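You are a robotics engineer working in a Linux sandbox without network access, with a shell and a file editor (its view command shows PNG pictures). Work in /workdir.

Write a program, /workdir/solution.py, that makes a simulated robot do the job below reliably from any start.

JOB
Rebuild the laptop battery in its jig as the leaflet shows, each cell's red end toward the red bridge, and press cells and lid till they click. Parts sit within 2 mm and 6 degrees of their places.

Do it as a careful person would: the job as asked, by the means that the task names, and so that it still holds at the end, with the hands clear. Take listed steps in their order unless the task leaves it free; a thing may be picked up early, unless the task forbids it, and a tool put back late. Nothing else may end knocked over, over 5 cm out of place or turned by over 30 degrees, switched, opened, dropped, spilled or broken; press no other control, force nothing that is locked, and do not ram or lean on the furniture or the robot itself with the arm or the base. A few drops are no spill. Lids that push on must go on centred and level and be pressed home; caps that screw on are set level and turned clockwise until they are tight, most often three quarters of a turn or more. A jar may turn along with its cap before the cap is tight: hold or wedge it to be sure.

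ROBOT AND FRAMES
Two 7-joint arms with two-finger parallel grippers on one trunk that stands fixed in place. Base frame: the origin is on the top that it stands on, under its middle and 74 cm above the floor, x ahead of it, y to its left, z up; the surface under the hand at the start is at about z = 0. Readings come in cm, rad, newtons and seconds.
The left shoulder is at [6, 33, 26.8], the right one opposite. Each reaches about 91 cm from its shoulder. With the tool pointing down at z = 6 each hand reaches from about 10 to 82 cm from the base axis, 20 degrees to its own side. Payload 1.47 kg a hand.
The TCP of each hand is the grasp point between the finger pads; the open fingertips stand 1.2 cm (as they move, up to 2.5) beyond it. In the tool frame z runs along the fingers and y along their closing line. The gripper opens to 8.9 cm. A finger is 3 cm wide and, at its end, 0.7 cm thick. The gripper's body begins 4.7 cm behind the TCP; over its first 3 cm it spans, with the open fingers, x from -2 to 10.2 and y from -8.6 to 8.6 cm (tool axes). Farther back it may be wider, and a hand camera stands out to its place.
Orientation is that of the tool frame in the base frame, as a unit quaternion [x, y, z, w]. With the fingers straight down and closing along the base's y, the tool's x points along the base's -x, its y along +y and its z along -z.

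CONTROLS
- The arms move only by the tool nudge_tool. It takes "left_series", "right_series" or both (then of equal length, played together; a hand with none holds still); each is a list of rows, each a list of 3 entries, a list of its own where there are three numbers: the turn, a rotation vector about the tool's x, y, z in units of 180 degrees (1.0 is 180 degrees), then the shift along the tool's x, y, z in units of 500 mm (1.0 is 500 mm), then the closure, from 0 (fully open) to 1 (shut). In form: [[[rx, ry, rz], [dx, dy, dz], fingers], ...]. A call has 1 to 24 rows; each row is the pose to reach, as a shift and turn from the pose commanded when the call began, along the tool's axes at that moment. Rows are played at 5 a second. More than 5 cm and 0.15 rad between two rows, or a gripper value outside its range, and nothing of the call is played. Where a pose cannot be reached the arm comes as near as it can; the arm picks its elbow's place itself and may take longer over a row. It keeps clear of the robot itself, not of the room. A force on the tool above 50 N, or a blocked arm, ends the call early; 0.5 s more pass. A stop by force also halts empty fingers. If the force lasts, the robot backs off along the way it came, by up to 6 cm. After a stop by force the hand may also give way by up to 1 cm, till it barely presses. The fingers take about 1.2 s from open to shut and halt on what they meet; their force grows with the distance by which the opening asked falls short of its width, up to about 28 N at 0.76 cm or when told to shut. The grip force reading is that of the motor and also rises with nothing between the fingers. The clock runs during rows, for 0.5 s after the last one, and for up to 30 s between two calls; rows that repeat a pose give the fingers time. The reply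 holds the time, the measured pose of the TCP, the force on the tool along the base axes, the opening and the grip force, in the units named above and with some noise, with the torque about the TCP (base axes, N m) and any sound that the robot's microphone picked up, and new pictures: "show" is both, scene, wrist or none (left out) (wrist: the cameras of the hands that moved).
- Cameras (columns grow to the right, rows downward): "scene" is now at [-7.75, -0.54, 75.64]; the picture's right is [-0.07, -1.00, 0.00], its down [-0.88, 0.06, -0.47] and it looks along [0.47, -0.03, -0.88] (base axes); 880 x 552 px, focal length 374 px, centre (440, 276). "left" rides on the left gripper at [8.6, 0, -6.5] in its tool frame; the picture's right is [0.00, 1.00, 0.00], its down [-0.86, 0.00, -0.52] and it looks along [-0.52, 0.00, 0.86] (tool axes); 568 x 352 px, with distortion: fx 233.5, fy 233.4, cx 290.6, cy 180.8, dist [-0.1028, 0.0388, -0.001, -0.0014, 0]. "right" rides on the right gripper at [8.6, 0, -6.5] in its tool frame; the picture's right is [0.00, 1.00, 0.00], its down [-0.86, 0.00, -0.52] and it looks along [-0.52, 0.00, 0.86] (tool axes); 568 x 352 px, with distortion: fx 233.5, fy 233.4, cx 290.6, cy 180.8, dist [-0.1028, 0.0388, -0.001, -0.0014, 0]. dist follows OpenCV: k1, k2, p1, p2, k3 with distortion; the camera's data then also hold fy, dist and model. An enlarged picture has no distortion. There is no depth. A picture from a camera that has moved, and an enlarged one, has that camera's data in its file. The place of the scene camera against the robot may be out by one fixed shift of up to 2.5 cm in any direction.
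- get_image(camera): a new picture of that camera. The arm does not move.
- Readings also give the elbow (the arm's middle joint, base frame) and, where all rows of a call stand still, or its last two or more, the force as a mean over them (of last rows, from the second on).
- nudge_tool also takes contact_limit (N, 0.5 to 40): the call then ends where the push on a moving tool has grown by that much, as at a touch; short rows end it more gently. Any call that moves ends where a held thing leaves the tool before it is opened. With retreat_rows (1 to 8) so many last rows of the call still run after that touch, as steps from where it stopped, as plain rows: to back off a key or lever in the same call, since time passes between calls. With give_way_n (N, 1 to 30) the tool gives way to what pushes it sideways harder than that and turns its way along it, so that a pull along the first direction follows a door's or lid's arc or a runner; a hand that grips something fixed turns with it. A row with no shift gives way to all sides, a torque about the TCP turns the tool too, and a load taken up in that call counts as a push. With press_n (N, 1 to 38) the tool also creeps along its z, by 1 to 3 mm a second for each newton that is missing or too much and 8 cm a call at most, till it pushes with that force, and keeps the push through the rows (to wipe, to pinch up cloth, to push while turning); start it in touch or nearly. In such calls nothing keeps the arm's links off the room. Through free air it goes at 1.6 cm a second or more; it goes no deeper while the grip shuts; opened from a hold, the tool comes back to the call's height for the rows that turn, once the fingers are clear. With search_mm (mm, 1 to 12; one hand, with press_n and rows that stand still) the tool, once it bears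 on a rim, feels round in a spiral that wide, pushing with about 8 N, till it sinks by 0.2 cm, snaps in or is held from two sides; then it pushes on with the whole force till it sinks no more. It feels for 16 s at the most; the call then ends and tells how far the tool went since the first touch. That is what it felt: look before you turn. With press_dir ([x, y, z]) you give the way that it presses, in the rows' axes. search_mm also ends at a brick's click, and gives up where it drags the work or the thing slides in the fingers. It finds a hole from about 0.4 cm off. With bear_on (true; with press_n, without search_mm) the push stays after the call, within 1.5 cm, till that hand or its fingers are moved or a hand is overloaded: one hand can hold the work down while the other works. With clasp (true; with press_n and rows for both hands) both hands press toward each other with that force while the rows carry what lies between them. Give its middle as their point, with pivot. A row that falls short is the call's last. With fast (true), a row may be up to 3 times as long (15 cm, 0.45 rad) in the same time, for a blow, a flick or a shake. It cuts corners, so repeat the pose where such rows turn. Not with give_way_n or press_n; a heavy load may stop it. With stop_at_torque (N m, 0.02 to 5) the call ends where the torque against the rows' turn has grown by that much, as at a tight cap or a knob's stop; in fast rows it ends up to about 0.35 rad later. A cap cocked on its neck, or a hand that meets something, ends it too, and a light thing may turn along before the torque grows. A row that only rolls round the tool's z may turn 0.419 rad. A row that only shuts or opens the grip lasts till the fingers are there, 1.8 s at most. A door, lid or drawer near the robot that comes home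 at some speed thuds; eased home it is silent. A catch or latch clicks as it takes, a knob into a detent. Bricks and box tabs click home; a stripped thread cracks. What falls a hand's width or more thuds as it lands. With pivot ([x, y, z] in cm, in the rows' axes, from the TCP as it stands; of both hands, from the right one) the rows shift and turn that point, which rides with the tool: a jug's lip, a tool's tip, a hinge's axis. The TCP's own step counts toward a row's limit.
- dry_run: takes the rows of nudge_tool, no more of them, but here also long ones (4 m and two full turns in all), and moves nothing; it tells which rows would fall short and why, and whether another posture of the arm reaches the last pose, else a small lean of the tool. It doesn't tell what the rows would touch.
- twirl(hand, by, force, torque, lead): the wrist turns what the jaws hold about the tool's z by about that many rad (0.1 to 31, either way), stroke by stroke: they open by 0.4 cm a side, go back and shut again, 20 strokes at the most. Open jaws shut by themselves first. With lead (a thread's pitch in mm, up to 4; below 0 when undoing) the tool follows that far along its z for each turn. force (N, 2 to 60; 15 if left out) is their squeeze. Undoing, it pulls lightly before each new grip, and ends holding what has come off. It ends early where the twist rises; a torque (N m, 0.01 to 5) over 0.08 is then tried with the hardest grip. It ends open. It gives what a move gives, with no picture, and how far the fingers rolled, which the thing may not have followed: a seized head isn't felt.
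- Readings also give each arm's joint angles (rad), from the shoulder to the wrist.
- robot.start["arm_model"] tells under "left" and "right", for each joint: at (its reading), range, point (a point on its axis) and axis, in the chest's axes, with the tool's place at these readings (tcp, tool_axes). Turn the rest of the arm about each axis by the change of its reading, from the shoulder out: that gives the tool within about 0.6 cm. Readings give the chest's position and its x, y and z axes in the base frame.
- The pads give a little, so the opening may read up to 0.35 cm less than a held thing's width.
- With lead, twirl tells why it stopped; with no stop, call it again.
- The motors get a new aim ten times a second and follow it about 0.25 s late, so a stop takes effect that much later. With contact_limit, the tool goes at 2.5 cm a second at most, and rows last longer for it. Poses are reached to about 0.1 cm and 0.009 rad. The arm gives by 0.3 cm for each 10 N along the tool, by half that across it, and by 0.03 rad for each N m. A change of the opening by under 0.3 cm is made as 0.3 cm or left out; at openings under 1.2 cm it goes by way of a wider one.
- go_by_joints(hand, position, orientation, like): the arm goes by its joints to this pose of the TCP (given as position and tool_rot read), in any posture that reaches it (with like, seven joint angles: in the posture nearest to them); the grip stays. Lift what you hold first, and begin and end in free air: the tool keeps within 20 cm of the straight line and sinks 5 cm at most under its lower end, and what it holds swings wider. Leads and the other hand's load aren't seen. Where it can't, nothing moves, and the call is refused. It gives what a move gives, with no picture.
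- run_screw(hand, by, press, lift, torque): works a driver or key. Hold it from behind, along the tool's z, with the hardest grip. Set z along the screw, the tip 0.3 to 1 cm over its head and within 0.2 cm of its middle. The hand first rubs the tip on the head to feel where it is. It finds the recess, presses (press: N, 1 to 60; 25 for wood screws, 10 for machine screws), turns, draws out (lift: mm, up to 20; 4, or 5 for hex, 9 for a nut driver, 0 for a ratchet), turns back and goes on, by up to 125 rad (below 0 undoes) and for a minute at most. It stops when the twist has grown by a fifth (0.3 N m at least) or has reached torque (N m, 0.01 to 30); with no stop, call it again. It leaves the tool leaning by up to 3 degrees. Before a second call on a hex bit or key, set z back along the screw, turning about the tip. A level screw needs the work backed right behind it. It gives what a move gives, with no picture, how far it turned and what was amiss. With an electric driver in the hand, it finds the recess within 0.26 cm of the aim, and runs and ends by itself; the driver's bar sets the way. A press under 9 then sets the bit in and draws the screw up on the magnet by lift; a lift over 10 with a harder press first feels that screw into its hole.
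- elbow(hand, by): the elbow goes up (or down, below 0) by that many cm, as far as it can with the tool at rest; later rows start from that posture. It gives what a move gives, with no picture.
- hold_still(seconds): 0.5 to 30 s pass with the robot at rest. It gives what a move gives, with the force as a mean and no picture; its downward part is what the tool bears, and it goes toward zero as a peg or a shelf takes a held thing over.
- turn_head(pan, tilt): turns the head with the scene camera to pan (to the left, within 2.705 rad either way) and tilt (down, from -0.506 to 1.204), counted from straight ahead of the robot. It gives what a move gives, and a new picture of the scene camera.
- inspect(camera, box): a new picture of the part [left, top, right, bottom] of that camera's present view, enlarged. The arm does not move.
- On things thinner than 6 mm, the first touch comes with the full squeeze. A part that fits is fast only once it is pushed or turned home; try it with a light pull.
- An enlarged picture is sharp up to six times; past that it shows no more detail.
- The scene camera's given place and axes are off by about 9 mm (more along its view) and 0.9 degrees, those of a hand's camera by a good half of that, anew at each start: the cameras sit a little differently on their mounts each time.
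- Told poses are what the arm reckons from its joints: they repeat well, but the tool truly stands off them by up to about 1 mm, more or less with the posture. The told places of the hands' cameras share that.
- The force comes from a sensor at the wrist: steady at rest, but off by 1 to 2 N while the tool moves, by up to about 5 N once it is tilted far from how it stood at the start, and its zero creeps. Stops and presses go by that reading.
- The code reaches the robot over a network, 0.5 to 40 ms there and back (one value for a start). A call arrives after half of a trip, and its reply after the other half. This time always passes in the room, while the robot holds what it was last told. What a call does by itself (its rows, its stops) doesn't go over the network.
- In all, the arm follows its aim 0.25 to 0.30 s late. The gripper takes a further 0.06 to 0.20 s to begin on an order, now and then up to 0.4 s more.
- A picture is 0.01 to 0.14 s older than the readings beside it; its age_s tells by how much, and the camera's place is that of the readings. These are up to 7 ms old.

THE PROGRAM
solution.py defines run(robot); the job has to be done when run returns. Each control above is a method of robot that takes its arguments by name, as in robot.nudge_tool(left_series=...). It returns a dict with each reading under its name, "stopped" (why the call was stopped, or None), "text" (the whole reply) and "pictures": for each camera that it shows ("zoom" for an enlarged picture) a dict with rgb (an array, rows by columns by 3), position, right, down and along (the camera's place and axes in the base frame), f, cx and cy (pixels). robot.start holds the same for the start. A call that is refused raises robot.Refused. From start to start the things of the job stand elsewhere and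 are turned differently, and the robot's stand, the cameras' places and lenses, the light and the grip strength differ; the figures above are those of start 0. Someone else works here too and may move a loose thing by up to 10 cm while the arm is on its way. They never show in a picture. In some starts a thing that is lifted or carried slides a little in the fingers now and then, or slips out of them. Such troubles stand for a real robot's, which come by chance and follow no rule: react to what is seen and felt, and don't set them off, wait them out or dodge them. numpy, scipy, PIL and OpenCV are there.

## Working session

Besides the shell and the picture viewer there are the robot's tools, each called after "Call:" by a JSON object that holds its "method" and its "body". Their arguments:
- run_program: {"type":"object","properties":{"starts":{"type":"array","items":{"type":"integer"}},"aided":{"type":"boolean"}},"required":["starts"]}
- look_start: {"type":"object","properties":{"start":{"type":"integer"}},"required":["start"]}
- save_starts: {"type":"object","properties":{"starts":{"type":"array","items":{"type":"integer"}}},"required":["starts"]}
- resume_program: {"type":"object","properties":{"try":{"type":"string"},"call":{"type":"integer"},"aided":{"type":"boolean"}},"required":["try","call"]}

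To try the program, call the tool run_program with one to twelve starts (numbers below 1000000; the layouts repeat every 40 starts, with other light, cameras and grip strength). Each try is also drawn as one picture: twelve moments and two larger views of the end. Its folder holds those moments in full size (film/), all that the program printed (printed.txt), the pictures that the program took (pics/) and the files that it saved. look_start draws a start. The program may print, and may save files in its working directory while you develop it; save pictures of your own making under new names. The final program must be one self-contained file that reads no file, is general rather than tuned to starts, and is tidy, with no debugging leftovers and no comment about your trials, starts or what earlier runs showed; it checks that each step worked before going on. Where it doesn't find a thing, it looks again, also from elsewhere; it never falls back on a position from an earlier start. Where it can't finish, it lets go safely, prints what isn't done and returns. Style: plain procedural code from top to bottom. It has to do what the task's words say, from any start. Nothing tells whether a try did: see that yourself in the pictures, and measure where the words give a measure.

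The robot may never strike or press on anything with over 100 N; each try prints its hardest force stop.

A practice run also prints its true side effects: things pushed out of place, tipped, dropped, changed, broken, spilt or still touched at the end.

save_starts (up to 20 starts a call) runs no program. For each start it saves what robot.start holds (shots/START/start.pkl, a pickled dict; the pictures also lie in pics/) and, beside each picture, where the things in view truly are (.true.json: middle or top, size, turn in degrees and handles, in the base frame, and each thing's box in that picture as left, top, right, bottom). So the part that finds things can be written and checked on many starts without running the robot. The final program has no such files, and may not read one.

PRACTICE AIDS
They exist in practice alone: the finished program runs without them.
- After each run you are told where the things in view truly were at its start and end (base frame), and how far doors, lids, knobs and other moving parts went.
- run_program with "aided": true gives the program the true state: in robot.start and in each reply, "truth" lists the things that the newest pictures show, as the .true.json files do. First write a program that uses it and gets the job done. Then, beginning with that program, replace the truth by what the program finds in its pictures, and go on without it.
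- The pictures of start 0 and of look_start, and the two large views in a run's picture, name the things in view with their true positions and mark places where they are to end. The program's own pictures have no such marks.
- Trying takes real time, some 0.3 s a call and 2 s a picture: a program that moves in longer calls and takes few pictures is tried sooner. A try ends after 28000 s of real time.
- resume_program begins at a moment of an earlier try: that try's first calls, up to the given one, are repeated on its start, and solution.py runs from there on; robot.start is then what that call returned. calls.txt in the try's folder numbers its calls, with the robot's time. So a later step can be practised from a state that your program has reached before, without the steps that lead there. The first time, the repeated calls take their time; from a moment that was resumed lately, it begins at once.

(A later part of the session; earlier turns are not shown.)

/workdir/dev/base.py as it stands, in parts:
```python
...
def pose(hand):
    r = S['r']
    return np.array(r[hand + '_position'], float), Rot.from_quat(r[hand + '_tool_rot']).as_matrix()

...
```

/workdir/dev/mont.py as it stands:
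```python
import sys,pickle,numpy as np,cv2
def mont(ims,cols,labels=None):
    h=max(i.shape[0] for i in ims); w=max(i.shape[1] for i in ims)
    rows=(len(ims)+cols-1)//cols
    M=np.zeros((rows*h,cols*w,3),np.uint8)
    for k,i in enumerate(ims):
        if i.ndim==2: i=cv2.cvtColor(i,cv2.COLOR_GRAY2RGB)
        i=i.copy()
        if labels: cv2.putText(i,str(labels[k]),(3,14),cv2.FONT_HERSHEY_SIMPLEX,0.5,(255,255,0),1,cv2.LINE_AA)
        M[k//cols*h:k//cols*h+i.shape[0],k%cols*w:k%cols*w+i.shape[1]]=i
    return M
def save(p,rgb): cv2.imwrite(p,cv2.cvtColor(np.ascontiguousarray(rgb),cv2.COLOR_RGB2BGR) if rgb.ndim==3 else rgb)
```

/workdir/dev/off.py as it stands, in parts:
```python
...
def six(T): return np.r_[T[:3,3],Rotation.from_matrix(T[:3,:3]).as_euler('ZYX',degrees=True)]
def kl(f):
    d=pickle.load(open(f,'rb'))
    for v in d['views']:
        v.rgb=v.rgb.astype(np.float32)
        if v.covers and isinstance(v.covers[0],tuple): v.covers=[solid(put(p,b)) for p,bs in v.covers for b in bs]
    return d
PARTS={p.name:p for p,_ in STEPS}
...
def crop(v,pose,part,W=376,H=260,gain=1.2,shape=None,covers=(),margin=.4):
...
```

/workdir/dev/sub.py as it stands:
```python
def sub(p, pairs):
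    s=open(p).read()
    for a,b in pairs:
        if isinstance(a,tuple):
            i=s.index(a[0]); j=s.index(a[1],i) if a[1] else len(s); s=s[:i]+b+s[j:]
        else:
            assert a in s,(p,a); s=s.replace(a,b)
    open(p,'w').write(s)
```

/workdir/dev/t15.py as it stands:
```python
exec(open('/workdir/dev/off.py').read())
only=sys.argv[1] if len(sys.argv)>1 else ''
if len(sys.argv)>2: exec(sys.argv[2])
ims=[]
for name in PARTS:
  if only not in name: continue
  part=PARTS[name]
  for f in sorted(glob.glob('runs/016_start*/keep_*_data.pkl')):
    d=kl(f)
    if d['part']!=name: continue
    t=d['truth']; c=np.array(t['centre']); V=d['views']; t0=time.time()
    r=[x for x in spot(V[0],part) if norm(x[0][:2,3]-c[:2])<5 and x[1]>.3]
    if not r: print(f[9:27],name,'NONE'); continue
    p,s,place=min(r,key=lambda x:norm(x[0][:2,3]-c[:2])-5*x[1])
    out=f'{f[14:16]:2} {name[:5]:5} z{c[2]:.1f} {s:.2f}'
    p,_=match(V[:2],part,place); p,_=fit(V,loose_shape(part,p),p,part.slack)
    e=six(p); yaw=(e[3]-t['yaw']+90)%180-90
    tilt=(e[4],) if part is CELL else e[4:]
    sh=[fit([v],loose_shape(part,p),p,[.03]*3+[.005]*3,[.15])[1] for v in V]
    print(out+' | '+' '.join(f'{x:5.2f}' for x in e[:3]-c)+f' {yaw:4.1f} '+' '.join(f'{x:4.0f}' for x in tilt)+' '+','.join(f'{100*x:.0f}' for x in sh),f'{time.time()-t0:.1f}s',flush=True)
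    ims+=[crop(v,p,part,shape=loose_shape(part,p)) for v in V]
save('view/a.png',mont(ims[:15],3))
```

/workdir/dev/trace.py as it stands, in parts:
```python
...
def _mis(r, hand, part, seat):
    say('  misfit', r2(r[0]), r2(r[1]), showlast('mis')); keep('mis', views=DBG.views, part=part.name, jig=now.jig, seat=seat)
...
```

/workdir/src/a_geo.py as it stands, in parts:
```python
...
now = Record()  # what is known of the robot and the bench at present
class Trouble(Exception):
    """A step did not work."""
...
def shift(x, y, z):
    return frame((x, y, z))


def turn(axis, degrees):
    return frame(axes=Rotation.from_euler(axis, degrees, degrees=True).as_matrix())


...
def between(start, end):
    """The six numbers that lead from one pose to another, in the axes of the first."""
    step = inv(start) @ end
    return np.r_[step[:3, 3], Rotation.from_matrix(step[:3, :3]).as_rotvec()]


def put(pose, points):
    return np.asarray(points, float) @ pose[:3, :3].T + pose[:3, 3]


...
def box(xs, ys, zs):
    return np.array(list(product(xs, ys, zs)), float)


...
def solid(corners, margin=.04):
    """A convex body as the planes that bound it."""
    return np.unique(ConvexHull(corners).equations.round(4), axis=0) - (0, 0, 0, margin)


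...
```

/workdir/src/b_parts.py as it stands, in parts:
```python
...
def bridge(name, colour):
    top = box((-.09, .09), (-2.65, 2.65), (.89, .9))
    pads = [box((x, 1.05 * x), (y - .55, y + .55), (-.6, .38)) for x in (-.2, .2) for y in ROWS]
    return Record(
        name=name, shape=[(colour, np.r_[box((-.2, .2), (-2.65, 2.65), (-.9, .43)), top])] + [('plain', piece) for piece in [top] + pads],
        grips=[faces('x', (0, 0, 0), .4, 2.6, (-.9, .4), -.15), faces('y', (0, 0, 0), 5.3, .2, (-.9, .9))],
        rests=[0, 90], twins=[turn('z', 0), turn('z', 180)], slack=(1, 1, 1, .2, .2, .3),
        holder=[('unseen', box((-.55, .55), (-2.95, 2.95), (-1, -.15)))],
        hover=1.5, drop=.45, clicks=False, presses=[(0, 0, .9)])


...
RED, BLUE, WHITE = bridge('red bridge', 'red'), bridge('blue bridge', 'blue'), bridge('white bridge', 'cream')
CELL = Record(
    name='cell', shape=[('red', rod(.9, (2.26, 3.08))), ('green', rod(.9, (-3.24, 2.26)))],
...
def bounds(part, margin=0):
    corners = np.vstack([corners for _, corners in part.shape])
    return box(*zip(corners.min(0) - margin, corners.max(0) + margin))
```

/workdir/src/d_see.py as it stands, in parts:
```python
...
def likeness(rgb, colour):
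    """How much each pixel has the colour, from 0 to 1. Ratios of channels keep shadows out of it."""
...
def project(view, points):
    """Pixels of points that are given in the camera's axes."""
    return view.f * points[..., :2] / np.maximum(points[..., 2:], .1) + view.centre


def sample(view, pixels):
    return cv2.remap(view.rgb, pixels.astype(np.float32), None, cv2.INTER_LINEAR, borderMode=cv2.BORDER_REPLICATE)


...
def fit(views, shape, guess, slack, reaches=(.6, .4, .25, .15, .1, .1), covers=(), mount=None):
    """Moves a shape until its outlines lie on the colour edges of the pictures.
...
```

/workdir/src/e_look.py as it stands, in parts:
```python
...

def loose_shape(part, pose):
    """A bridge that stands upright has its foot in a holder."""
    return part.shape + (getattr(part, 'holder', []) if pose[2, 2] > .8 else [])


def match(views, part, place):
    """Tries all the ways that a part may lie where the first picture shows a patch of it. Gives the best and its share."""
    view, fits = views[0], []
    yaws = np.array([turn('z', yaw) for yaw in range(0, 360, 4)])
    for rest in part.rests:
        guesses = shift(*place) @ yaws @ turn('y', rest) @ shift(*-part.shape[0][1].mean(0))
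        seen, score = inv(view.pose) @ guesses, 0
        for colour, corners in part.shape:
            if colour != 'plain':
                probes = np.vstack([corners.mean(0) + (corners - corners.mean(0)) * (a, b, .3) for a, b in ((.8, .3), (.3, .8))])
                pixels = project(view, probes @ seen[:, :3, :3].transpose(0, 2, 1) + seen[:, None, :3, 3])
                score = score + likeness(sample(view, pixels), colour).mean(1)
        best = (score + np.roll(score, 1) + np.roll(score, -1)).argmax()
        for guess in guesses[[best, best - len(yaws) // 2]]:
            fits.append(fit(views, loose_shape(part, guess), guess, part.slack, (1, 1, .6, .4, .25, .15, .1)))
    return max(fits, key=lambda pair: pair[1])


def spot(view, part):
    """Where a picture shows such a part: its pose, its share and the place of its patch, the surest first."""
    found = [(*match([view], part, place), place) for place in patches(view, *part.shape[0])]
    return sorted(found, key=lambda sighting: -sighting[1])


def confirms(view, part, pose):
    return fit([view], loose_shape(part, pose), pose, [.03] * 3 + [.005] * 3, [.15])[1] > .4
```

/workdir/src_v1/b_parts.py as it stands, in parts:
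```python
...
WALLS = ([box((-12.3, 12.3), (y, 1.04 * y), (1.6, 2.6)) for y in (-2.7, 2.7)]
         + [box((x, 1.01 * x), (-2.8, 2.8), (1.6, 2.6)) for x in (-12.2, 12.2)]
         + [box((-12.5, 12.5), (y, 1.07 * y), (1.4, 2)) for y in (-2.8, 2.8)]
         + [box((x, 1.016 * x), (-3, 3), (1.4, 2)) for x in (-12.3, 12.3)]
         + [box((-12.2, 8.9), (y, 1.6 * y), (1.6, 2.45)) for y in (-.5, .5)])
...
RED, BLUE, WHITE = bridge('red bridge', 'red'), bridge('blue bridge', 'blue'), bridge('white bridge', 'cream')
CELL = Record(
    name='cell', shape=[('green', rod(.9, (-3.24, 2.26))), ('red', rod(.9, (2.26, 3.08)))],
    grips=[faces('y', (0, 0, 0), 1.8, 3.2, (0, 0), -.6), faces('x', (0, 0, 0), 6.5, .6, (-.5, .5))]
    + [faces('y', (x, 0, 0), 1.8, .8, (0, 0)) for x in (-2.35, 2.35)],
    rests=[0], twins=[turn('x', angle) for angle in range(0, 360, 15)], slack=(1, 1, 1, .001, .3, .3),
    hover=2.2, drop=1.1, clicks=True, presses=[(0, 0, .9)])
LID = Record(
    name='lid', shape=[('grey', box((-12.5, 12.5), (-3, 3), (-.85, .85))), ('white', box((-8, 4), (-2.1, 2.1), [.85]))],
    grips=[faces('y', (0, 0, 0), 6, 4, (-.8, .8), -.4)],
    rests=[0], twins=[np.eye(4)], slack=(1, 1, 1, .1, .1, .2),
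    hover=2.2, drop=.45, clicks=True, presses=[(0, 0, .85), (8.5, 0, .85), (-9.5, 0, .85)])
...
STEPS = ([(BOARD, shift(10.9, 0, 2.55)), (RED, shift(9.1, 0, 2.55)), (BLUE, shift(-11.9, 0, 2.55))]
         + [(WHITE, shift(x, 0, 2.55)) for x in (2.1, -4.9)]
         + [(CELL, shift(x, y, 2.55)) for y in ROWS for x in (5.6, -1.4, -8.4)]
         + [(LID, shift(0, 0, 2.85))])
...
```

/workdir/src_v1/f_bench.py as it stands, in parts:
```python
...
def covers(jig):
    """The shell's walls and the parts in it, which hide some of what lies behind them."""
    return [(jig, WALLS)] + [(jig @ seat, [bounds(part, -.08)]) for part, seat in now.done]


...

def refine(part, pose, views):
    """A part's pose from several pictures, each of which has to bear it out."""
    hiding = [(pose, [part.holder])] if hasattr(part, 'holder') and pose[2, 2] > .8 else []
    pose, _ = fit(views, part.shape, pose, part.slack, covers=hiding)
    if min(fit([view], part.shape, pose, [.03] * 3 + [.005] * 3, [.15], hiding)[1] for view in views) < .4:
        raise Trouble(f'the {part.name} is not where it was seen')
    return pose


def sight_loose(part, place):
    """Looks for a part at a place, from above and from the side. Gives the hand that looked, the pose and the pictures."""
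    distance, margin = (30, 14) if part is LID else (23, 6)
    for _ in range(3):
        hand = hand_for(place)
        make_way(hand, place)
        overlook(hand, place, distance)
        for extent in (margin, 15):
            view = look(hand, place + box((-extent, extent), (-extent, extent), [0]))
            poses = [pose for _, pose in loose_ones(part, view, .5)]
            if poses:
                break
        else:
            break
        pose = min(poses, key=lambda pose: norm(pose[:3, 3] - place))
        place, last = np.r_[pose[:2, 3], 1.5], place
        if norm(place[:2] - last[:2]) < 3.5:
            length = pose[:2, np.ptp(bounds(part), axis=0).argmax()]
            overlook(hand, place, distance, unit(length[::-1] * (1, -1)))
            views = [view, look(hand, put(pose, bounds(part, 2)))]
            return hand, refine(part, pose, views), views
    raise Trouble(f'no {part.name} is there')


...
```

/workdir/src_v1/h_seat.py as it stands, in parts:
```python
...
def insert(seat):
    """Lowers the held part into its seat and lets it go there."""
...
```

View /workdir/view/a.png

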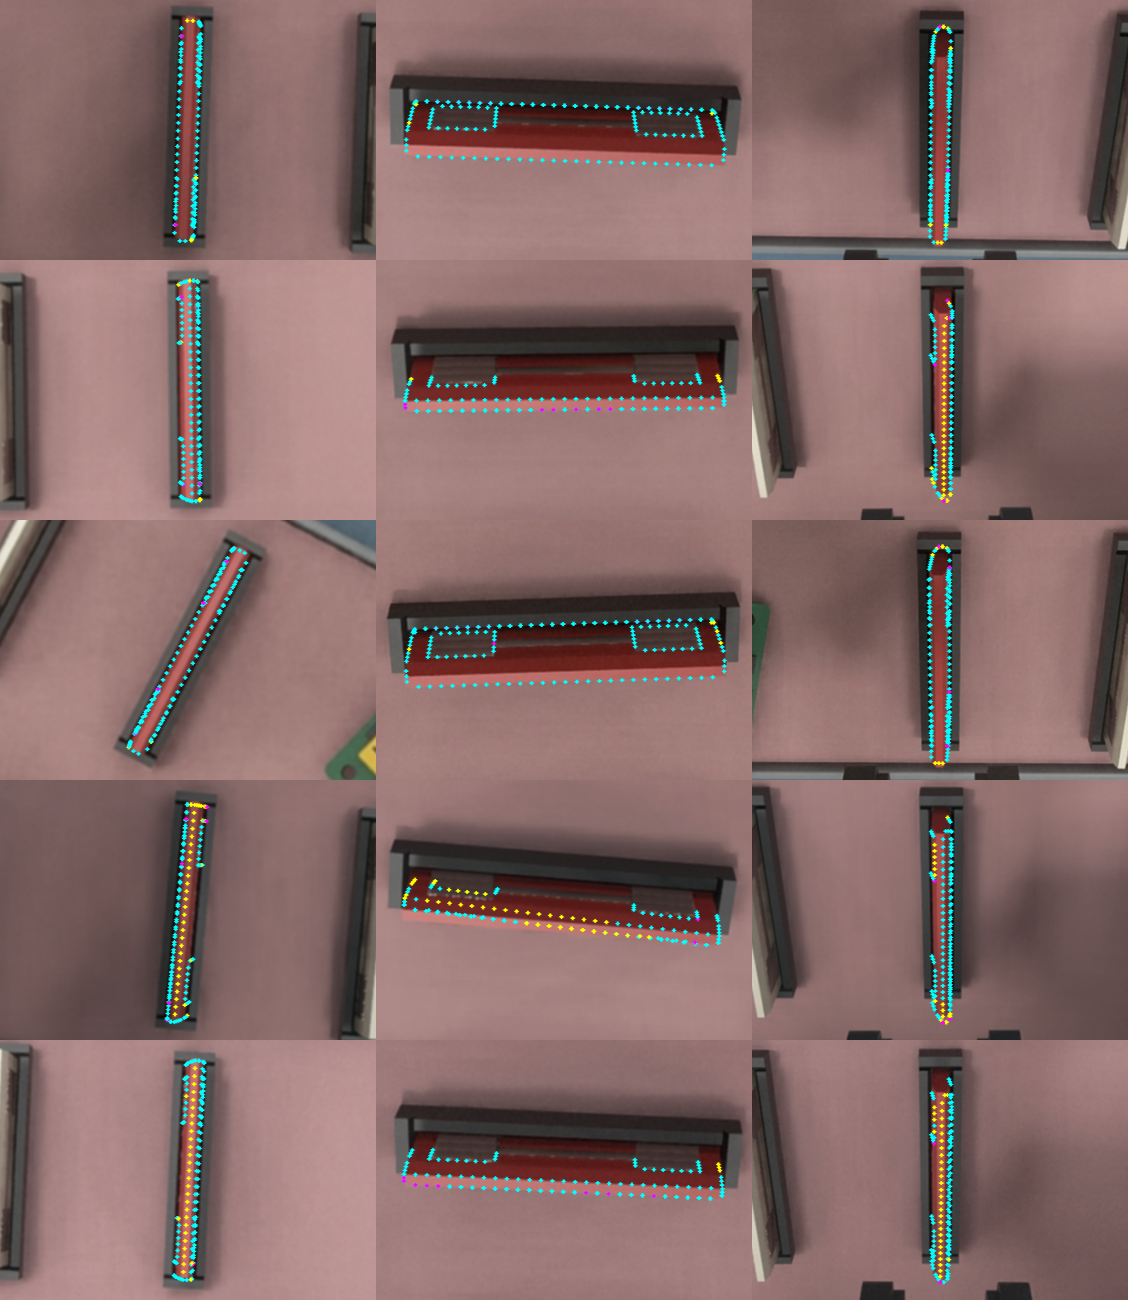

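```bash
cd /workdir && cat > dev/t18.py <<'E'
exec(open('/workdir/dev/off.py').read())
# profiles across the bridge, averaged along its length, on the plane z=.9 and on the face x=.2
def prof(v,pose,pts):
    return sample(v,project(v,put(inv(v.pose)@pose,pts))).mean(0)
import matplotlib; matplotlib.use('Agg'); import matplotlib.pyplot as plt
fig,ax=plt.subplots(2,2,figsize=(12,7))
for f in sorted(glob.glob('runs/016_start*/keep_*_data.pkl')):
    d=kl(f)
    if 'white' not in d['part']: continue
    V=d['views']; t=d['truth']; p=shift(*t['centre'])@turn('z',t['yaw'])
    p,s=fit(V,loose_shape(WHITE,p),p,(1,1,1,.001,.001,.3))
    xs=np.arange(-.4,.4,.01)
    ax[0,0].plot(xs,prof(V[2],p,np.array([[(x,y,.9) for x in xs] for y in np.linspace(-2,2,30)]))[:,1])
    sg=np.sign(put(inv(p),V[1].pose[:3,3])[0])
    ax[0,1].plot(xs,prof(V[1],p,np.array([[(sg*x,y,.9) for x in xs] for y in np.linspace(-1,1,30)]))[:,1])
zs=np.arange(-1.1,1.1,.01); ys=np.arange(0,2.9,.01)
for n in (173,201):
    d=kl(f'runs/015_start2/keep_0{n}_close.pkl'); V=d['views']; p,s=fit(V,RED.shape,d['pose'],RED.slack); print(six(p),s)
    for v in V[1:]:
        sg=np.sign(put(inv(p),v.pose[:3,3])[0])
        ax[1,0].plot(zs,prof(v,p,np.array([[(sg*.2,y,z) for z in zs] for y in np.linspace(1.4,2.1,30)]))[:,1])
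        ax[1,0].plot(zs,prof(v,p,np.array([[(sg*.2,y,z) for z in zs] for y in np.linspace(-1,1,30)]))[:,0])
        ax[1,1].plot(ys,prof(v,p,np.array([[(sg*.2,y,z) for y in ys] for z in np.linspace(.15,.3,10)]))[:,1])
for a in ax.ravel(): a.grid(); a.locator_params(axis='x',nbins=20)
plt.tight_layout(); plt.savefig('view/a.png',dpi=80)
E
python3 dev/t18.py
```

```text
Traceback (most recent call last):
  File "/workdir/dev/t18.py", line 5, in <module>
    import matplotlib; matplotlib.use('Agg'); import matplotlib.pyplot as plt
    ^^^^^^^^^^^^^^^^^
ModuleNotFoundError: No module named 'matplotlib'
```

View /workdir/view/a.png

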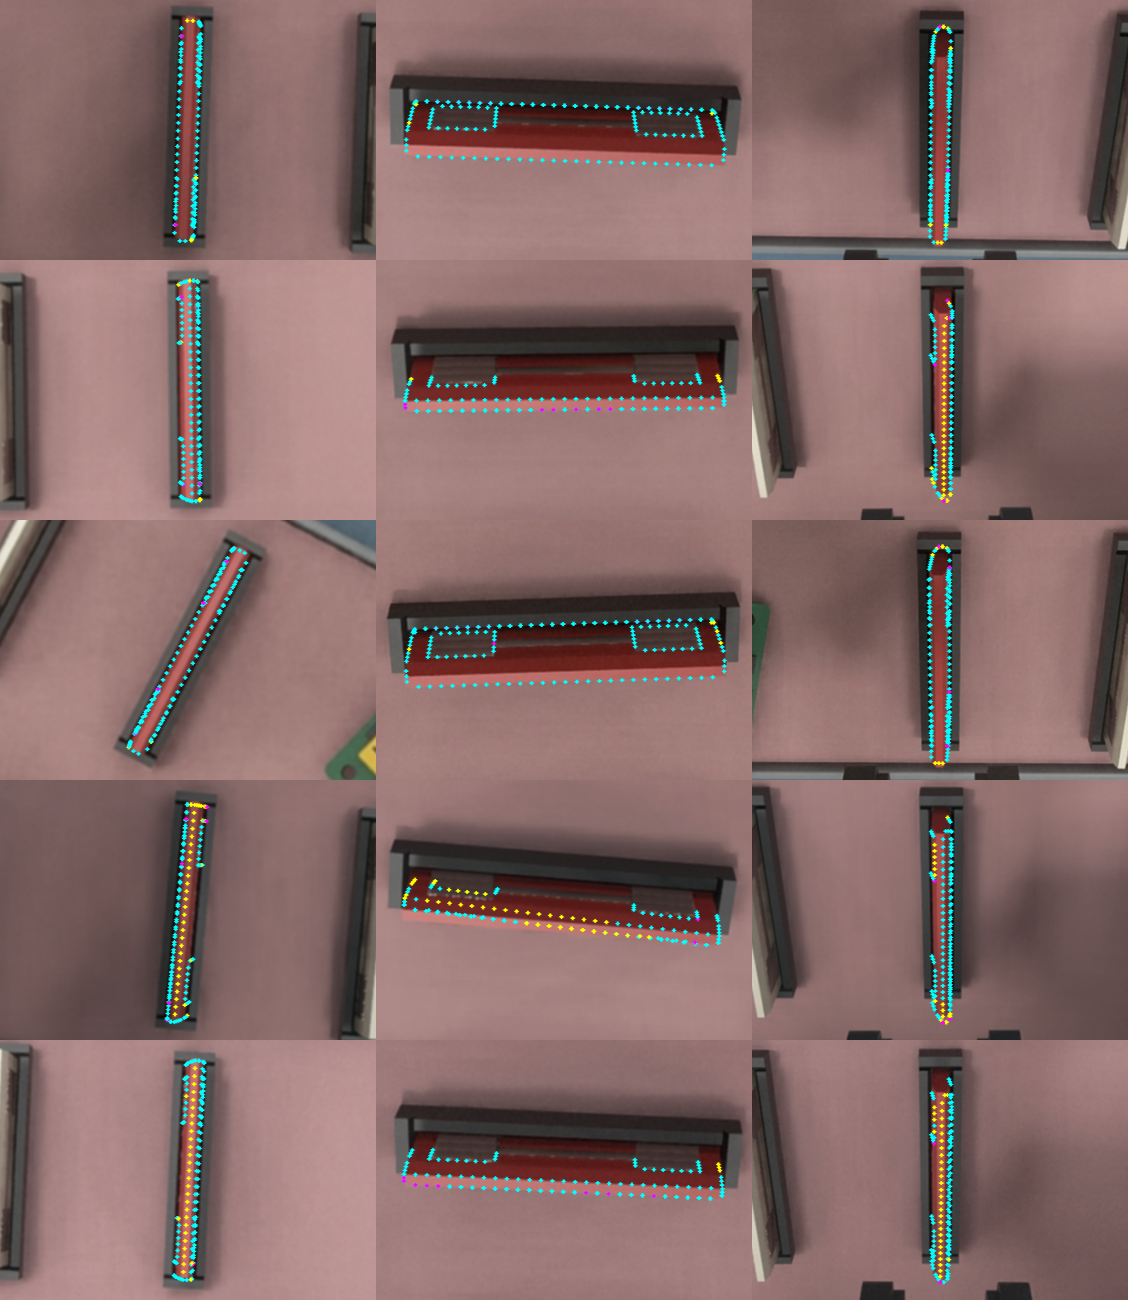

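```bash
cd /workdir && cat > dev/t18.py <<'E'
exec(open('/workdir/dev/off.py').read())
from scipy.signal import find_peaks
def pk(v,pose,pts,xs):
    a=np.log(sample(v,project(v,put(inv(v.pose)@pose,pts))).mean(0)+6); g=norm(cv2.GaussianBlur(np.gradient(a,axis=0),(1,5),1),axis=1)
    return np.round(xs[find_peaks(g,height=.012,prominence=.006)[0]],2)
for f in sorted(glob.glob('runs/016_start[123]*/keep_*_data.pkl')):
    d=kl(f)
    if 'white' not in d['part']: continue
    V=d['views']; t=d['truth']; p=shift(*t['centre'])@turn('z',t['yaw'])
    p,s=fit(V,loose_shape(WHITE,p),p,(1,1,1,.001,.001,.3))
    xs=np.arange(-.5,.5,.01); sg=np.sign(put(inv(p),V[1].pose[:3,3])[0])
    print(pk(V[2],p,np.array([[(x,y,.9) for x in xs] for y in np.linspace(-2,2,30)]),xs),pk(V[1],p,np.array([[(sg*x,y,.9) for x in xs] for y in np.linspace(-1,1,30)]),xs))
zs=np.arange(-1.3,1.3,.01); ys=np.arange(0,2.9,.01)
for n in (173,201):
    d=kl(f'runs/015_start2/keep_0{n}_close.pkl'); V=d['views']; p,s=fit(V,RED.shape,d['pose'],RED.slack); print(six(p),s)
    for v in V[1:]:
        sg=np.sign(put(inv(p),v.pose[:3,3])[0])
        print(pk(v,p,np.array([[(sg*.2,y,z) for z in zs] for y in np.linspace(1.4,2.1,30)]),zs),pk(v,p,np.array([[(sg*.2,y,z) for z in zs] for y in np.linspace(-1,1,30)]),zs),
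        pk(v,p,np.array([[(sg*.2,y,z) for y in ys] for z in np.linspace(.15,.3,10)]),ys))
E
python3 dev/t18.py
```

```text
[-0.46 -0.26 -0.2  -0.09  0.11  0.24  0.31] [-0.09  0.1   0.36]
[-0.48 -0.28 -0.21 -0.07  0.12  0.24  0.29] [-0.09  0.11  0.37]
[-0.45 -0.24 -0.19 -0.08  0.11  0.25  0.32] [-0.09  0.1   0.37]
[-0.3  -0.23 -0.09  0.1   0.22  0.27  0.46] [-0.1   0.11  0.43]
[-0.29 -0.22 -0.09  0.11  0.22  0.28] [-0.09  0.1   0.36]
[ 46.071   3.581   0.1   170.797  88.427 171.583] 0.9340144050127802
[-1.12 -1.02 -0.87 -0.59  0.46  0.6   0.85] [-1.12 -1.02 -0.88 -0.19  0.15  0.6   0.85] [1.17 2.3  2.66]
[-1.13 -1.03 -0.9  -0.61  0.44  0.57  0.83] [-1.13 -1.03 -0.89 -0.2   0.13  0.58  0.83] [1.21 2.34 2.69 2.81]
[ 41.77    1.641   0.323 178.915  85.67  179.778] 0.9083065790988272
[-1.17 -1.1  -0.73 -0.6   0.47  0.83] [-1.16 -1.1  -0.73 -0.29  0.05  0.84] [1.17 2.29 2.65 2.84]
[-1.25 -1.17 -1.1  -0.74 -0.6   0.45  0.82] [-1.17 -1.11 -0.74 -0.29  0.04  0.82] [0.53 1.21 2.31 2.67]
```

```bash
cd /workdir && cat > /tmp/e2.py <<'E'
import sys; sys.path.insert(0,'/workdir/dev')
from sub import sub
sub('src/b_parts.py',[
("box((-.09, .09), (-2.65, 2.65), (.89, .9))","box((-.1, .1), (-2.65, 2.65), (.89, .9))"),
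("box((x, 1.05 * x), (y - .55, y + .55), (-.6, .38))","box((x, 1.1 * x), (y - .55, y + .55), (-.58, .5))"),
("(-2.65, 2.65), (-.9, .43))","(-2.65, 2.65), (-.9, .6))"),("2.6, (-.9, .4), -.15)","2.6, (-.9, .6), -.15)"),
("slack=(1, 1, 1, .2, .2, .3),\n        holder=[('unseen', box((-.55, .55), (-2.95, 2.95), (-1, -.15)))],\n","slack=(1, 1, 1, .1, .1, .3),\n"),
("CELL = Record(","BRIDGES = (RED, BLUE, WHITE)\nHOLDER = ('unseen', box((-.55, .55), (-2.95, 2.95), (-1, -.15)))\nCELL = Record(")])
sub('src/e_look.py',[
(("def loose_shape(","def spot("),'''def loose_shape(part, pose):
    """A bridge that stands upright has its foot in a holder."""
    return part.shape + [HOLDER] * int(part in BRIDGES and pose[2, 2] > .8)


def first_guesses(view, part, place, rest):
    """The turn about the vertical that best covers the colours at a place, and the opposite turn."""
    yaws = np.array([turn('z', yaw) for yaw in range(0, 360, 4)])
    guesses = shift(*place) @ yaws @ turn('y', rest) @ shift(*-part.shape[0][1].mean(0))
    seen, score = inv(view.pose) @ guesses, 0
    for colour, corners in part.shape:
        if colour != 'plain':
            probes = np.vstack([corners.mean(0) + (corners - corners.mean(0)) * (a, b, .3) for a, b in ((.8, .3), (.3, .8))])
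            pixels = project(view, probes @ seen[:, :3, :3].transpose(0, 2, 1) + seen[:, None, :3, 3])
            score = score + likeness(sample(view, pixels), colour).mean(1)
    best = (score + np.roll(score, 1) + np.roll(score, -1)).argmax()
    return guesses[[best, best - len(yaws) // 2]]


def chamfer_contrast(views, pose):
    """How much the shade changes where a bridge that lies flat in this pose has its chamfer."""
    bands = np.array([box([.2 * np.sign(pose[2, 0])], np.linspace(-1, 1, 15), np.linspace(*zs, 3)) for zs in ((.35, .5), (.68, .76))])
    shades = [np.log(sample(view, project(view, put(inv(view.pose) @ pose, bands))).mean(1) + 6) for view in views]
    return sum(norm(face - chamfer) for face, chamfer in shades)


def match(views, part, place):
    """Tries all the ways that a part may lie where the first picture shows a patch of it. Gives the best and its share."""
    fits, reaches = [], (1, 1, .6, .4, .25, .15, .1)
    for rest in part.rests:
        for guess in first_guesses(views[0], part, place, rest):
            pose, share = fit(views, loose_shape(part, guess), guess, part.slack, reaches)
            fits.append((pose, share if norm(between(guess, pose)[3:]) < 1 else 0))
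    if part in BRIDGES:
        guess = first_guesses(views[0], part, place, 0)[0]
        guess[2, 3] = 1.55
        pose, share = fit(views, loose_shape(part, guess), guess, (1, 1, .003, .001, .001, .3), reaches)
        if share > max(other for _, other in fits) - .15:
            return pose, share
    pose, share = max(fits, key=lambda pair: pair[1])
    if part in BRIDGES and abs(pose[2, 0]) > .6:
        pose = max(pose, pose @ turn('x', 180), key=lambda way: chamfer_contrast(views, way))
    return pose, share


'''),
(("def confirms(",None),'''def refine(part, pose, views):
    """Sharpens a part's pose with one more picture, which has to bear it out."""
    pose, _ = fit(views, loose_shape(part, pose), pose, (.1, .1, .1, .005, .005, .005), (.4, .25, .15, .1, .1))
    if not confirms(views[-1], part, pose):
        raise Trouble(f'the {part.name} is not where it was seen')
    return pose


def confirms(view, part, pose):
    return fit([view], loose_shape(part, pose), pose, [.03] * 3 + [.005] * 3, [.15])[1] > .4

''')])
sub('src/f_bench.py',[(("def refine(","def sight_loose"),"")])
sub('dev/t15.py',[("p,_=fit(V,loose_shape(part,p),p,part.slack)","p=refine(part,p,V)")])
E
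python3 /tmp/e2.py; python3 dev/t15.py bridge; cat > dev/t19.py <<'E'
exec(open('/workdir/dev/off.py').read())
for n in (154,173,201):
    d=kl(f'runs/015_start2/keep_0{n}_close.pkl'); V=d['views']
    p,s,place=spot(V[0],RED)[0]; print(six(p),s); p,s=match(V[:2],RED,place); print(six(p),s,chamfer_contrast(V[:2],p),chamfer_contrast(V[:2],p@turn('x',180)), 'old z axis',d['pose'][:3,2]@p[:3,2]); print(six(refine(RED,p,V)))
E
python3 dev/t19.py
```

```text
14 red b z1.6 0.93 | -0.07  0.06  0.00 -0.4    0    0 72,84,84 0.3s
15 red b z1.6 0.91 | -0.03 -0.03 -0.05 -0.1    0   -0 85,85,76 0.2s
20 red b z1.6 0.94 | -0.08 -0.08  0.00 -0.2   -0   -0 95,84,69 0.2s
31 red b z1.6 0.93 |  0.04 -0.05 -0.06 -0.6    0   -0 83,86,74 0.2s
35 red b z1.6 0.97 | -0.06  0.04 -0.05  0.2   -0   -0 88,83,80 0.3s
5/ red b z1.6 0.94 |  0.02  0.05 -0.06 -0.4   -0    0 85,93,56 0.2s
8/ red b z1.6 0.94 |  0.01  0.05 -0.08  0.1   -0   -0 82,83,59 0.2s
9/ red b z1.6 0.93 | -0.07  0.03 -0.00 -0.1    0   -0 87,91,87 0.2s
35 blue  z1.6 0.94 | -0.02 -0.05 -0.00  0.4    0   -0 90,97,69 0.3s
9/ blue  z1.6 0.83 |  0.06 -0.08 -0.05  0.1    0    0 82,97,74 0.2s
14 white z1.6 0.79 | -0.07  0.03  0.01 -0.4    0    0 81,98,76 0.4s
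15 white z1.6 0.85 | -0.02 -0.02 -0.02 -0.1    0   -0 87,96,70 0.4s
20 white z1.6 0.91 | -0.05 -0.03 -0.01 -0.1    0   -0 86,94,67 0.4s
31 white z1.6 0.85 | -0.05  0.01 -0.04 -0.5   -0   -0 84,80,73 0.4s
35 white z1.6 0.80 | -0.05 -0.05 -0.03  0.2   -0    0 81,96,67 0.4s
5/ white z1.6 0.87 |  0.04  0.03  0.01 -0.2    0    0 87,93,66 0.5s
8/ white z1.6 0.83 | -0.04  0.03 -0.11  0.1    0    0 81,95,48 0.4s
9/ white z1.6 0.97 |  0.06 -0.07  0.02  0.2    0    0 94,98,73 0.4s
[41.966 -5.381  0.683 65.403 77.398 65.989] 0.9128361799115522
[41.991 -5.395  0.201 -5.774 87.327 -5.068] 0.9355149266169479 0.81338024 0.07009452 old z axis 0.9996847547590356
[41.993 -5.388  0.203 -5.278 87.325 -4.584]
[46.038  3.561  0.506 57.358 80.551 58.043] 0.9591872215094787
[ 46.06    3.568   0.124 177.111  89.009 177.958] 0.9513268705682322 0.8684037 0.04783401 old z axis 0.9995080187191078
[ 46.064   3.581   0.093 175.881  89.011 176.722]
[  41.754    1.638    0.336 -103.267   86.711   77.531] 0.9673784111717859
[  41.776    1.635    0.3   -174.793   85.996    6.288] 0.9402763222894014 0.5918105 0.058108464 old z axis -0.9999564960524965
[  41.754    1.639    0.226 -175.337   86.005    5.618]
```

```bash
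cd /workdir && cat > dev/t20.py <<'E'
exec(open('/workdir/dev/off.py').read())
def sh(v,part,p,r): return round(100*fit([v],loose_shape(part,p),p,[.03]*3+[.005]*3,[r])[1])
for name in ('red bridge','blue bridge','white bridge'):
  part=PARTS[name]
  for f in sorted(glob.glob('runs/016_start*/keep_*_data.pkl')):
    d=kl(f)
    if d['part']!=name: continue
    t=d['truth']; c=np.array(t['centre']); V=d['views']
    p,s,place=min(spot(V[0],part),key=lambda x:norm(x[0][:2,3]-c[:2])); p,_=match(V[:2],part,place); p=refine(part,p,V)
    other=BLUE if part is not BLUE else RED
    print(name[:4],[sh(v,part,p,.15) for v in V],'colour only',[sh(v,part,p,.3) for v in V],'absent',[sh(v,other,p,.15) for v in V],[sh(v,other,p,.3) for v in V], 'others',[(round(x[1],2),round(x[0][2,3],1)) for x in spot(V[0],part)])
E
python3 dev/t20.py | sed 's/np.float64//g'
```

```text
red  [72, 84, 84] colour only [89, 93, 99] absent [42, 53, 52] [0, 0, 0] others [((0.93), (1.6))]
red  [85, 85, 76] colour only [100, 78, 100] absent [50, 54, 50] [0, 0, 0] others [((0.91), (1.6))]
red  [95, 84, 69] colour only [100, 94, 100] absent [54, 54, 42] [0, 0, 0] others [((0.94), (1.5))]
red  [83, 86, 74] colour only [100, 74, 100] absent [45, 55, 47] [0, 0, 0] others [((0.93), (1.6))]
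red  [88, 83, 80] colour only [98, 89, 97] absent [48, 52, 48] [0, 0, 0] others [((0.97), (1.6))]
red  [85, 93, 56] colour only [100, 91, 63] absent [53, 61, 29] [0, 0, 0] others [((0.94), (1.6))]
red  [82, 83, 59] colour only [100, 89, 100] absent [48, 54, 33] [0, 0, 0] others [((0.94), (1.6))]
red  [87, 91, 87] colour only [100, 89, 99] absent [47, 63, 56] [0, 0, 0] others [((0.93), (1.5))]
blue [90, 97, 69] colour only [100, 98, 90] absent [57, 66, 40] [0, 0, 0] others [((0.94), (1.6))]
blue [82, 97, 74] colour only [100, 91, 100] absent [52, 67, 42] [0, 0, 0] others [((0.83), (1.6))]
whit [81, 98, 76] colour only [100, 100, 96] absent [47, 66, 45] [0, 0, 0] others [((0.93), (1.6)), ((0.79), (1.6)), ((0.27), (1.5))]
whit [87, 96, 70] colour only [100, 94, 93] absent [51, 65, 46] [0, 0, 0] others [((0.94), (1.6)), ((0.85), (1.6)), ((0.56), (2.6))]
whit [86, 94, 67] colour only [98, 90, 93] absent [51, 65, 41] [0, 0, 0] others [((0.94), (1.6)), ((0.91), (1.6)), ((0.45), (1.7))]
whit [84, 80, 73] colour only [100, 70, 92] absent [50, 58, 49] [0, 0, 0] others [((0.93), (1.6)), ((0.85), (1.5)), ((0.51), (3.9)), ((0.26), (1.6))]
whit [81, 96, 67] colour only [100, 93, 84] absent [46, 65, 40] [0, 0, 0] others [((0.95), (1.6)), ((0.8), (1.6)), ((0.25), (1.6)), ((0.15), (2.5))]
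whit [87, 93, 66] colour only [98, 86, 85] absent [55, 65, 44] [0, 0, 0] others [((0.92), (1.6)), ((0.87), (1.5)), ((0.54), (-0.3)), ((0.48), (3.4))]
whit [81, 95, 48] colour only [100, 90, 59] absent [48, 65, 34] [0, 0, 0] others [((0.92), (1.6)), ((0.83), (1.6)), ((0.38), (2.6))]
whit [94, 98, 73] colour only [100, 100, 97] absent [62, 65, 46] [0, 0, 0] others [((0.97), (1.6)), ((0.95), (1.6)), ((0.39), (1.5))]
```

```bash
cd /workdir && cat runs/0*/calls.log | grep -i "heard" | sed -E 's/[0-9.]+/N/g' | sort | uniq -c | sort -rn | head; sed -i 's/\[.03\] \* 3 + \[.005\] \* 3, \[.15\])\[1\] > .4/[.03] * 3 + [.005] * 3, [.3])[1] > .4/' src/e_look.py; python3 - <<'E'
import sys; sys.path.insert(0,'/workdir/dev')
from sub import sub
sub('src/f_bench.py',[("    return [(jig, WALLS)] + [(jig @ seat, [bounds(part, -.08)]) for part, seat in now.done]",
"    fitted = [put(seat, corners) for part, seat in now.done for colour, corners in part.shape if colour != 'plain']\n    return [solid(put(jig, corners)) for corners in WALLS + fitted]")])
E
cat > dev/t21.py <<'E'
exec(open('/workdir/dev/off.py').read())
ims=[]
for f in sorted(glob.glob('runs/015_*/keep_*_mis.pkl')):
    d=kl(f); part=PARTS[d['part']]; seat=d['seat']; now.jig=d['jig']; V=d['views']
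    k=[i for i,(p,s) in enumerate(STEPS) if np.allclose(s,seat)][0]; now.done=STEPS[:k]
    shape=[p for p in part.shape if p[0]!='grey']
    p,s=fit(V,shape,now.jig@seat,np.array(part.slack)/2,covers=covers(now.jig))
    st=between(now.jig@seat,p); m=put(inv(now.jig@seat)@p,bounds(part))-bounds(part)
    print(f[14:16],f[-12:-8],k,part.name[:4],f'{s:.2f}',' '.join(f'{x:5.2f}' for x in st[:3]),np.degrees(st[3:]).round(0),f'aside {norm(m[:,:2],axis=1).max():.2f} above {m[:,2].max():.2f}',end=' ;\n')
    if len(sys.argv)>1 and f[-12:-8] in sys.argv: ims+=[crop(v,p,part,shape=shape,covers=covers(now.jig),W=560,H=300) for v in V]
if ims: save('view/a.png',mont(ims,2))
E
python3 dev/t21.py
```

```text
     25 heard: snap
19 0058 0 boar 0.91  0.03  0.03  0.01 [ 0. -0.  0.] aside 0.04 above 0.02 ;
19 0083 1 red  0.88 -0.02 -0.01  0.01 [-0.  1.  0.] aside 0.05 above 0.02 ;
19 0160 2 blue 0.90  0.05 -0.02 -0.00 [0. 0. 1.] aside 0.12 above 0.02 ;
19 0186 3 whit 0.71  0.00  0.01  0.01 [-0.  0. -0.] aside 0.02 above 0.01 ;
19 0212 4 whit 0.72  0.04  0.04  0.00 [0. 0. 1.] aside 0.09 above 0.01 ;
19 0240 5 cell 0.67  0.03 -0.04 -0.04 [0. 0. 0.] aside 0.07 above -0.02 ;
19 0248 5 cell 0.68  0.09 -0.00  0.02 [ 0.  1. -0.] aside 0.10 above 0.05 ;
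19 0275 6 cell 0.81  0.06 -0.08  0.01 [ 0.  2. -1.] aside 0.16 above 0.11 ;
19 0284 6 cell 0.80  0.37  0.16  0.25 [ 0.  1. -1.] aside 0.45 above 0.31 ;
19 0313 7 cell 0.86 -0.02 -0.02 -0.06 [-0.  0. -0.] aside 0.03 above -0.06 ;
19 0321 7 cell 0.81  0.10  0.01  0.02 [-0. -0. -0.] aside 0.11 above 0.03 ;
19 0348 8 cell 0.69 -0.01  0.03 -0.00 [-0.  2. -1.] aside 0.12 above 0.10 ;
19 0356 8 cell 0.79  0.05  0.06  0.01 [ 0.  1. -1.] aside 0.15 above 0.08 ;
19 0403 9 cell 0.71 -0.06  0.01 -0.05 [-0.  2. -1.] aside 0.11 above 0.06 ;
19 0411 9 cell 0.85  0.09  0.07 -0.01 [ 0.  1. -1.] aside 0.15 above 0.02 ;
19 0440 10 cell 0.85  0.01  0.04 -0.05 [ 0.  0. -1.] aside 0.09 above -0.04 ;
19 0448 10 cell 0.89  0.09  0.07 -0.05 [-0. -0. -1.] aside 0.14 above -0.03 ;
19 0472 11 lid 0.98  0.04  0.00  0.13 [-1.  0. -0.] aside 0.05 above 0.21 ;
19 0498 11 lid 1.00 -0.05  0.05  0.03 [-1. -0.  0.] aside 0.10 above 0.07 ;
2/ 0075 0 boar 0.80 -0.00 -0.02  0.00 [-0.  0. -0.] aside 0.04 above 0.01 ;
2/ 0235 1 red  0.82 -0.03  0.04  0.04 [-0.  1. -0.] aside 0.06 above 0.05 ;
2/ 0264 2 blue 0.93 -0.00  0.00 -0.00 [-0.  0. -1.] aside 0.03 above -0.00 ;
2/ 0289 3 whit 0.72 -0.03  0.02 -0.00 [-0.  0. -0.] aside 0.05 above -0.00 ;
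2/ 0314 4 whit 0.63 -0.00  0.01 -0.01 [ 0. -0. -0.] aside 0.01 above -0.01 ;
2/ 0341 5 cell 0.74  0.08 -0.01 -0.02 [ 0.  0. -0.] aside 0.09 above 0.00 ;
2/ 0349 5 cell 0.77 -0.08 -0.02 -0.06 [-0.  1. -1.] aside 0.14 above 0.01 ;
2/ 0385 6 cell 0.70 -0.03  0.02 -0.15 [ 0. -1.  2.] aside 0.14 above -0.08 ;
2/ 0393 6 cell 0.83  0.08 -0.03 -0.12 [ 0. -2.  2.] aside 0.22 above 0.01 ;
2/ 0426 7 cell 0.90  0.07 -0.05  0.02 [ 0. -0. -0.] aside 0.08 above 0.03 ;
2/ 0435 7 cell 0.81  0.06 -0.02 -0.00 [-0. -0.  0.] aside 0.06 above 0.00 ;
2/ 0462 8 cell 0.60  0.15  0.02 -0.17 [ 0.  2. -1.] aside 0.20 above -0.07 ;
2/ 0471 8 cell 0.84  0.35  0.01 -0.23 [0. 0. 0.] aside 0.36 above -0.22 ;
4/ 0063 0 boar 0.80  0.02  0.03 -0.02 [-0. -0.  0.] aside 0.06 above -0.01 ;
4/ 0088 1 red  0.92  0.03  0.03 -0.01 [-0.  0.  0.] aside 0.06 above -0.01 ;
4/ 0120 2 blue 0.94  0.00  0.02  0.00 [-0.  0.  1.] aside 0.04 above 0.01 ;
4/ 0150 3 whit 0.76 -0.02  0.04 -0.01 [-0. -1. -0.] aside 0.05 above -0.01 ;
4/ 0175 4 whit 0.73 -0.01  0.04 -0.03 [-0.  1. -0.] aside 0.04 above -0.01 ;
4/ 0206 5 cell 0.57 -0.04 -0.05 -0.01 [-0.  0. -0.] aside 0.07 above 0.00 ;
4/ 0214 5 cell 0.70  0.11 -0.09 -0.14 [ 0. -2.  1.] aside 0.24 above -0.04 ;
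4/ 0257 6 cell 0.74  0.07 -0.05  0.02 [-0.  1. -0.] aside 0.11 above 0.07 ;
4/ 0265 6 cell 0.83  0.01  0.01  0.05 [-0.  2. -1.] aside 0.08 above 0.13 ;
4/ 0293 7 cell 0.94  0.01 -0.10  0.02 [-0. -0.  0.] aside 0.12 above 0.04 ;
4/ 0302 7 cell 0.86  0.09 -0.02  0.03 [ 0. -0.  0.] aside 0.09 above 0.04 ;
4/ 0404 8 cell 0.83 -0.05  0.00 -0.04 [-0.  2. -1.] aside 0.10 above 0.07 ;
4/ 0412 8 cell 0.87  0.08  0.06 -0.01 [ 0.  1. -1.] aside 0.17 above 0.04 ;
4/ 0440 9 cell 0.79 -0.03  0.01 -0.05 [ 0.  2. -1.] aside 0.07 above 0.05 ;
4/ 0449 9 cell 0.82  0.08  0.05 -0.04 [-0.  1. -0.] aside 0.12 above -0.01 ;
4/ 0479 10 cell 0.83 -0.02  0.05  0.04 [ 0.  2. -1.] aside 0.15 above 0.16 ;
4/ 0487 10 cell 0.84 -0.04  0.08  0.02 [ 0. -1.  1.] aside 0.15 above 0.05 ;
4/ 0517 11 lid 0.93 -0.09  0.05  0.08 [-0.  1.  0.] aside 0.12 above 0.24 ;
4/ 0543 11 lid 1.00 -0.04  0.08  0.01 [0. 0. 0.] aside 0.12 above 0.04 ;
```

```bash
cd /workdir && python3 dev/t21.py 0284 0471 0214 > /dev/null
```

```text
(no output)
```

View /workdir/view/a.png

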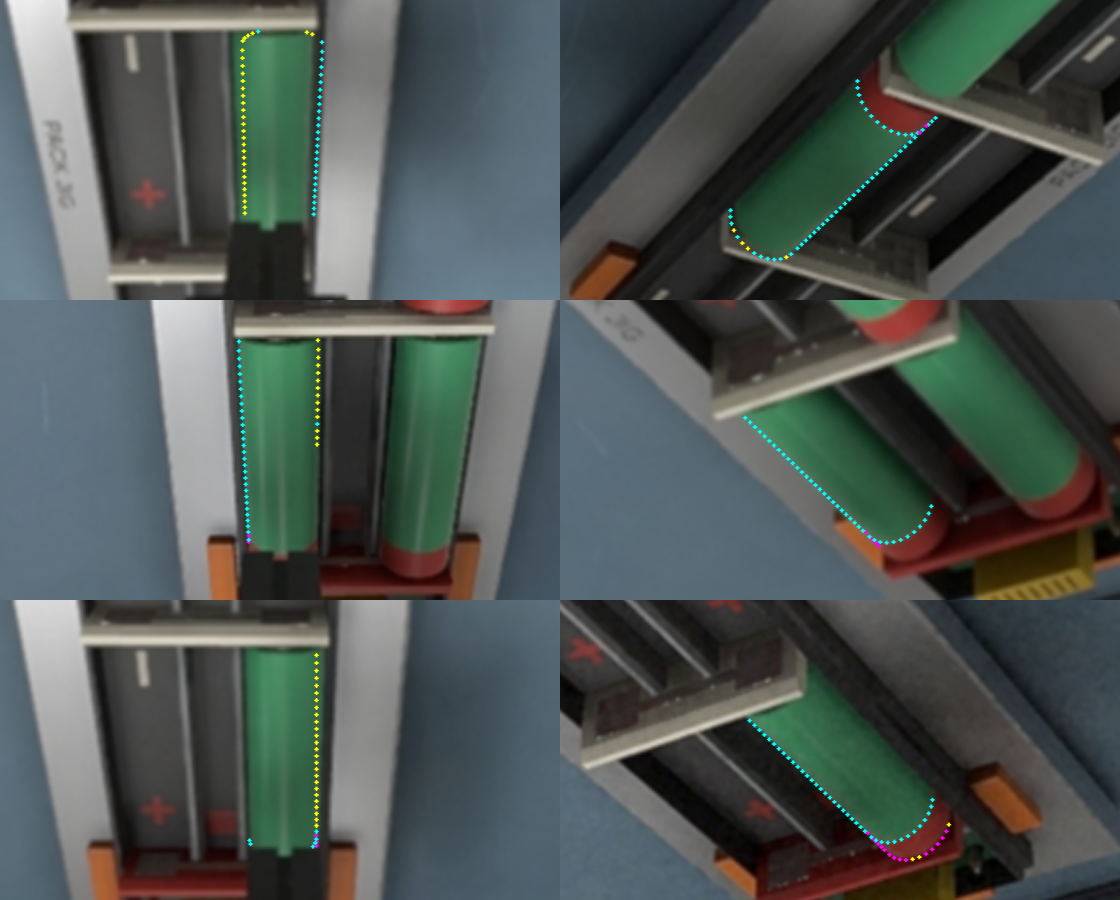

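```bash
cd /workdir && sed -i 's/return \[solid(put(jig, corners)) for corners in WALLS + fitted\]/return [solid(put(jig, corners), -.02) for corners in WALLS + fitted]/' src/f_bench.py && cat > dev/t21.py <<'E'
exec(open('/workdir/dev/off.py').read())
R={}
for f in sorted(glob.glob('runs/015_*/keep_*_mis.pkl')):
    d=kl(f); part=PARTS[d['part']]; seat=d['seat']; now.jig=d['jig']; V=d['views']
    k=[i for i,(p,s) in enumerate(STEPS) if np.allclose(s,seat)][0]; now.done=STEPS[:k]
    shape=[p for p in part.shape if p[0]!='grey']; C=covers(now.jig)
    for tag,D in (('as is',np.eye(4)),('z+.4',shift(0,0,-.4)),('z+.8',shift(0,0,-.8)),('tilt',turn('y' if part in (CELL,LID) else 'x',-5 if part is not LID else -1.5)),('x+.5',shift(-.5,0,0))):
        S=now.jig@seat@D
        p,s=fit(V,shape,S,np.minimum(part.slack,.02),(.8,.6,.4,.25,.15,.1,.1),covers=C)
        m=put(inv(S)@p,bounds(part))-bounds(part)
        R.setdefault((part.name.split()[-1],tag),[]).append((s,norm(m[:,:2],axis=1).max(),m[:,2].max()))
for k,v in R.items(): v=np.array(v); print(k,len(v),'share',v[:,0].min().round(2),'aside',np.percentile(v[:,1],[0,50,100]).round(2),'above',np.percentile(v[:,2],[0,10,50,100]).round(2))
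E
python3 dev/t21.py
```

```text
('board', 'as is') 3 share 0.81 aside [0.03 0.04 0.05] above [-0.01 -0.    0.01  0.02]
('board', 'z+.4') 3 share 0.34 aside [0.03 0.03 0.04] above [0.02 0.02 0.03 0.03]
('board', 'z+.8') 3 share 0.29 aside [0.04 0.04 0.05] above [0.03 0.03 0.03 0.03]
('board', 'tilt') 3 share 0.77 aside [0.06 0.08 0.09] above [0.12 0.12 0.13 0.18]
('board', 'x+.5') 3 share 0.19 aside [0.02 0.02 0.02] above [0.   0.   0.01 0.02]
('bridge', 'as is') 12 share 0.62 aside [0.01 0.04 0.11] above [-0.01 -0.01  0.    0.03]
('bridge', 'z+.4') 12 share 0.44 aside [0.02 0.03 0.1 ] above [0.01 0.01 0.02 0.05]
('bridge', 'z+.8') 12 share 0.3 aside [0.02 0.04 0.09] above [-0.01 -0.    0.01  0.04]
('bridge', 'tilt') 12 share 0.64 aside [0.07 0.09 0.14] above [0.12 0.16 0.2  0.22]
('bridge', 'x+.5') 12 share 0.22 aside [0.16 0.24 0.42] above [-0.03 -0.    0.13  0.18]
('cell', 'as is') 32 share 0.4 aside [0.01 0.05 0.12] above [-0.02 -0.01  0.02  0.09]
('cell', 'z+.4') 32 share 0.03 aside [0.01 0.05 0.13] above [0.01 0.01 0.05 0.29]
('cell', 'z+.8') 32 share 0.0 aside [0.01 0.05 0.12] above [0.   0.   0.01 0.01]
('cell', 'tilt') 32 share 0.28 aside [0.04 0.09 0.14] above [0.   0.11 0.19 0.27]
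('cell', 'x+.5') 32 share 0.16 aside [0.01 0.04 0.1 ] above [-0.03 -0.01  0.01  0.04]
('lid', 'as is') 4 share 0.88 aside [0.06 0.07 0.1 ] above [0.04 0.04 0.14 0.26]
('lid', 'z+.4') 4 share 0.49 aside [0.11 0.18 0.19] above [0.78 0.79 0.85 1.18]
('lid', 'z+.8') 4 share 0.33 aside [0.12 0.15 0.24] above [1.05 1.05 1.16 1.54]
('lid', 'tilt') 4 share 0.88 aside [0.06 0.08 0.12] above [0.36 0.37 0.47 0.58]
('lid', 'x+.5') 4 share 0.49 aside [0.05 0.07 0.09] above [0.09 0.09 0.17 0.26]
```

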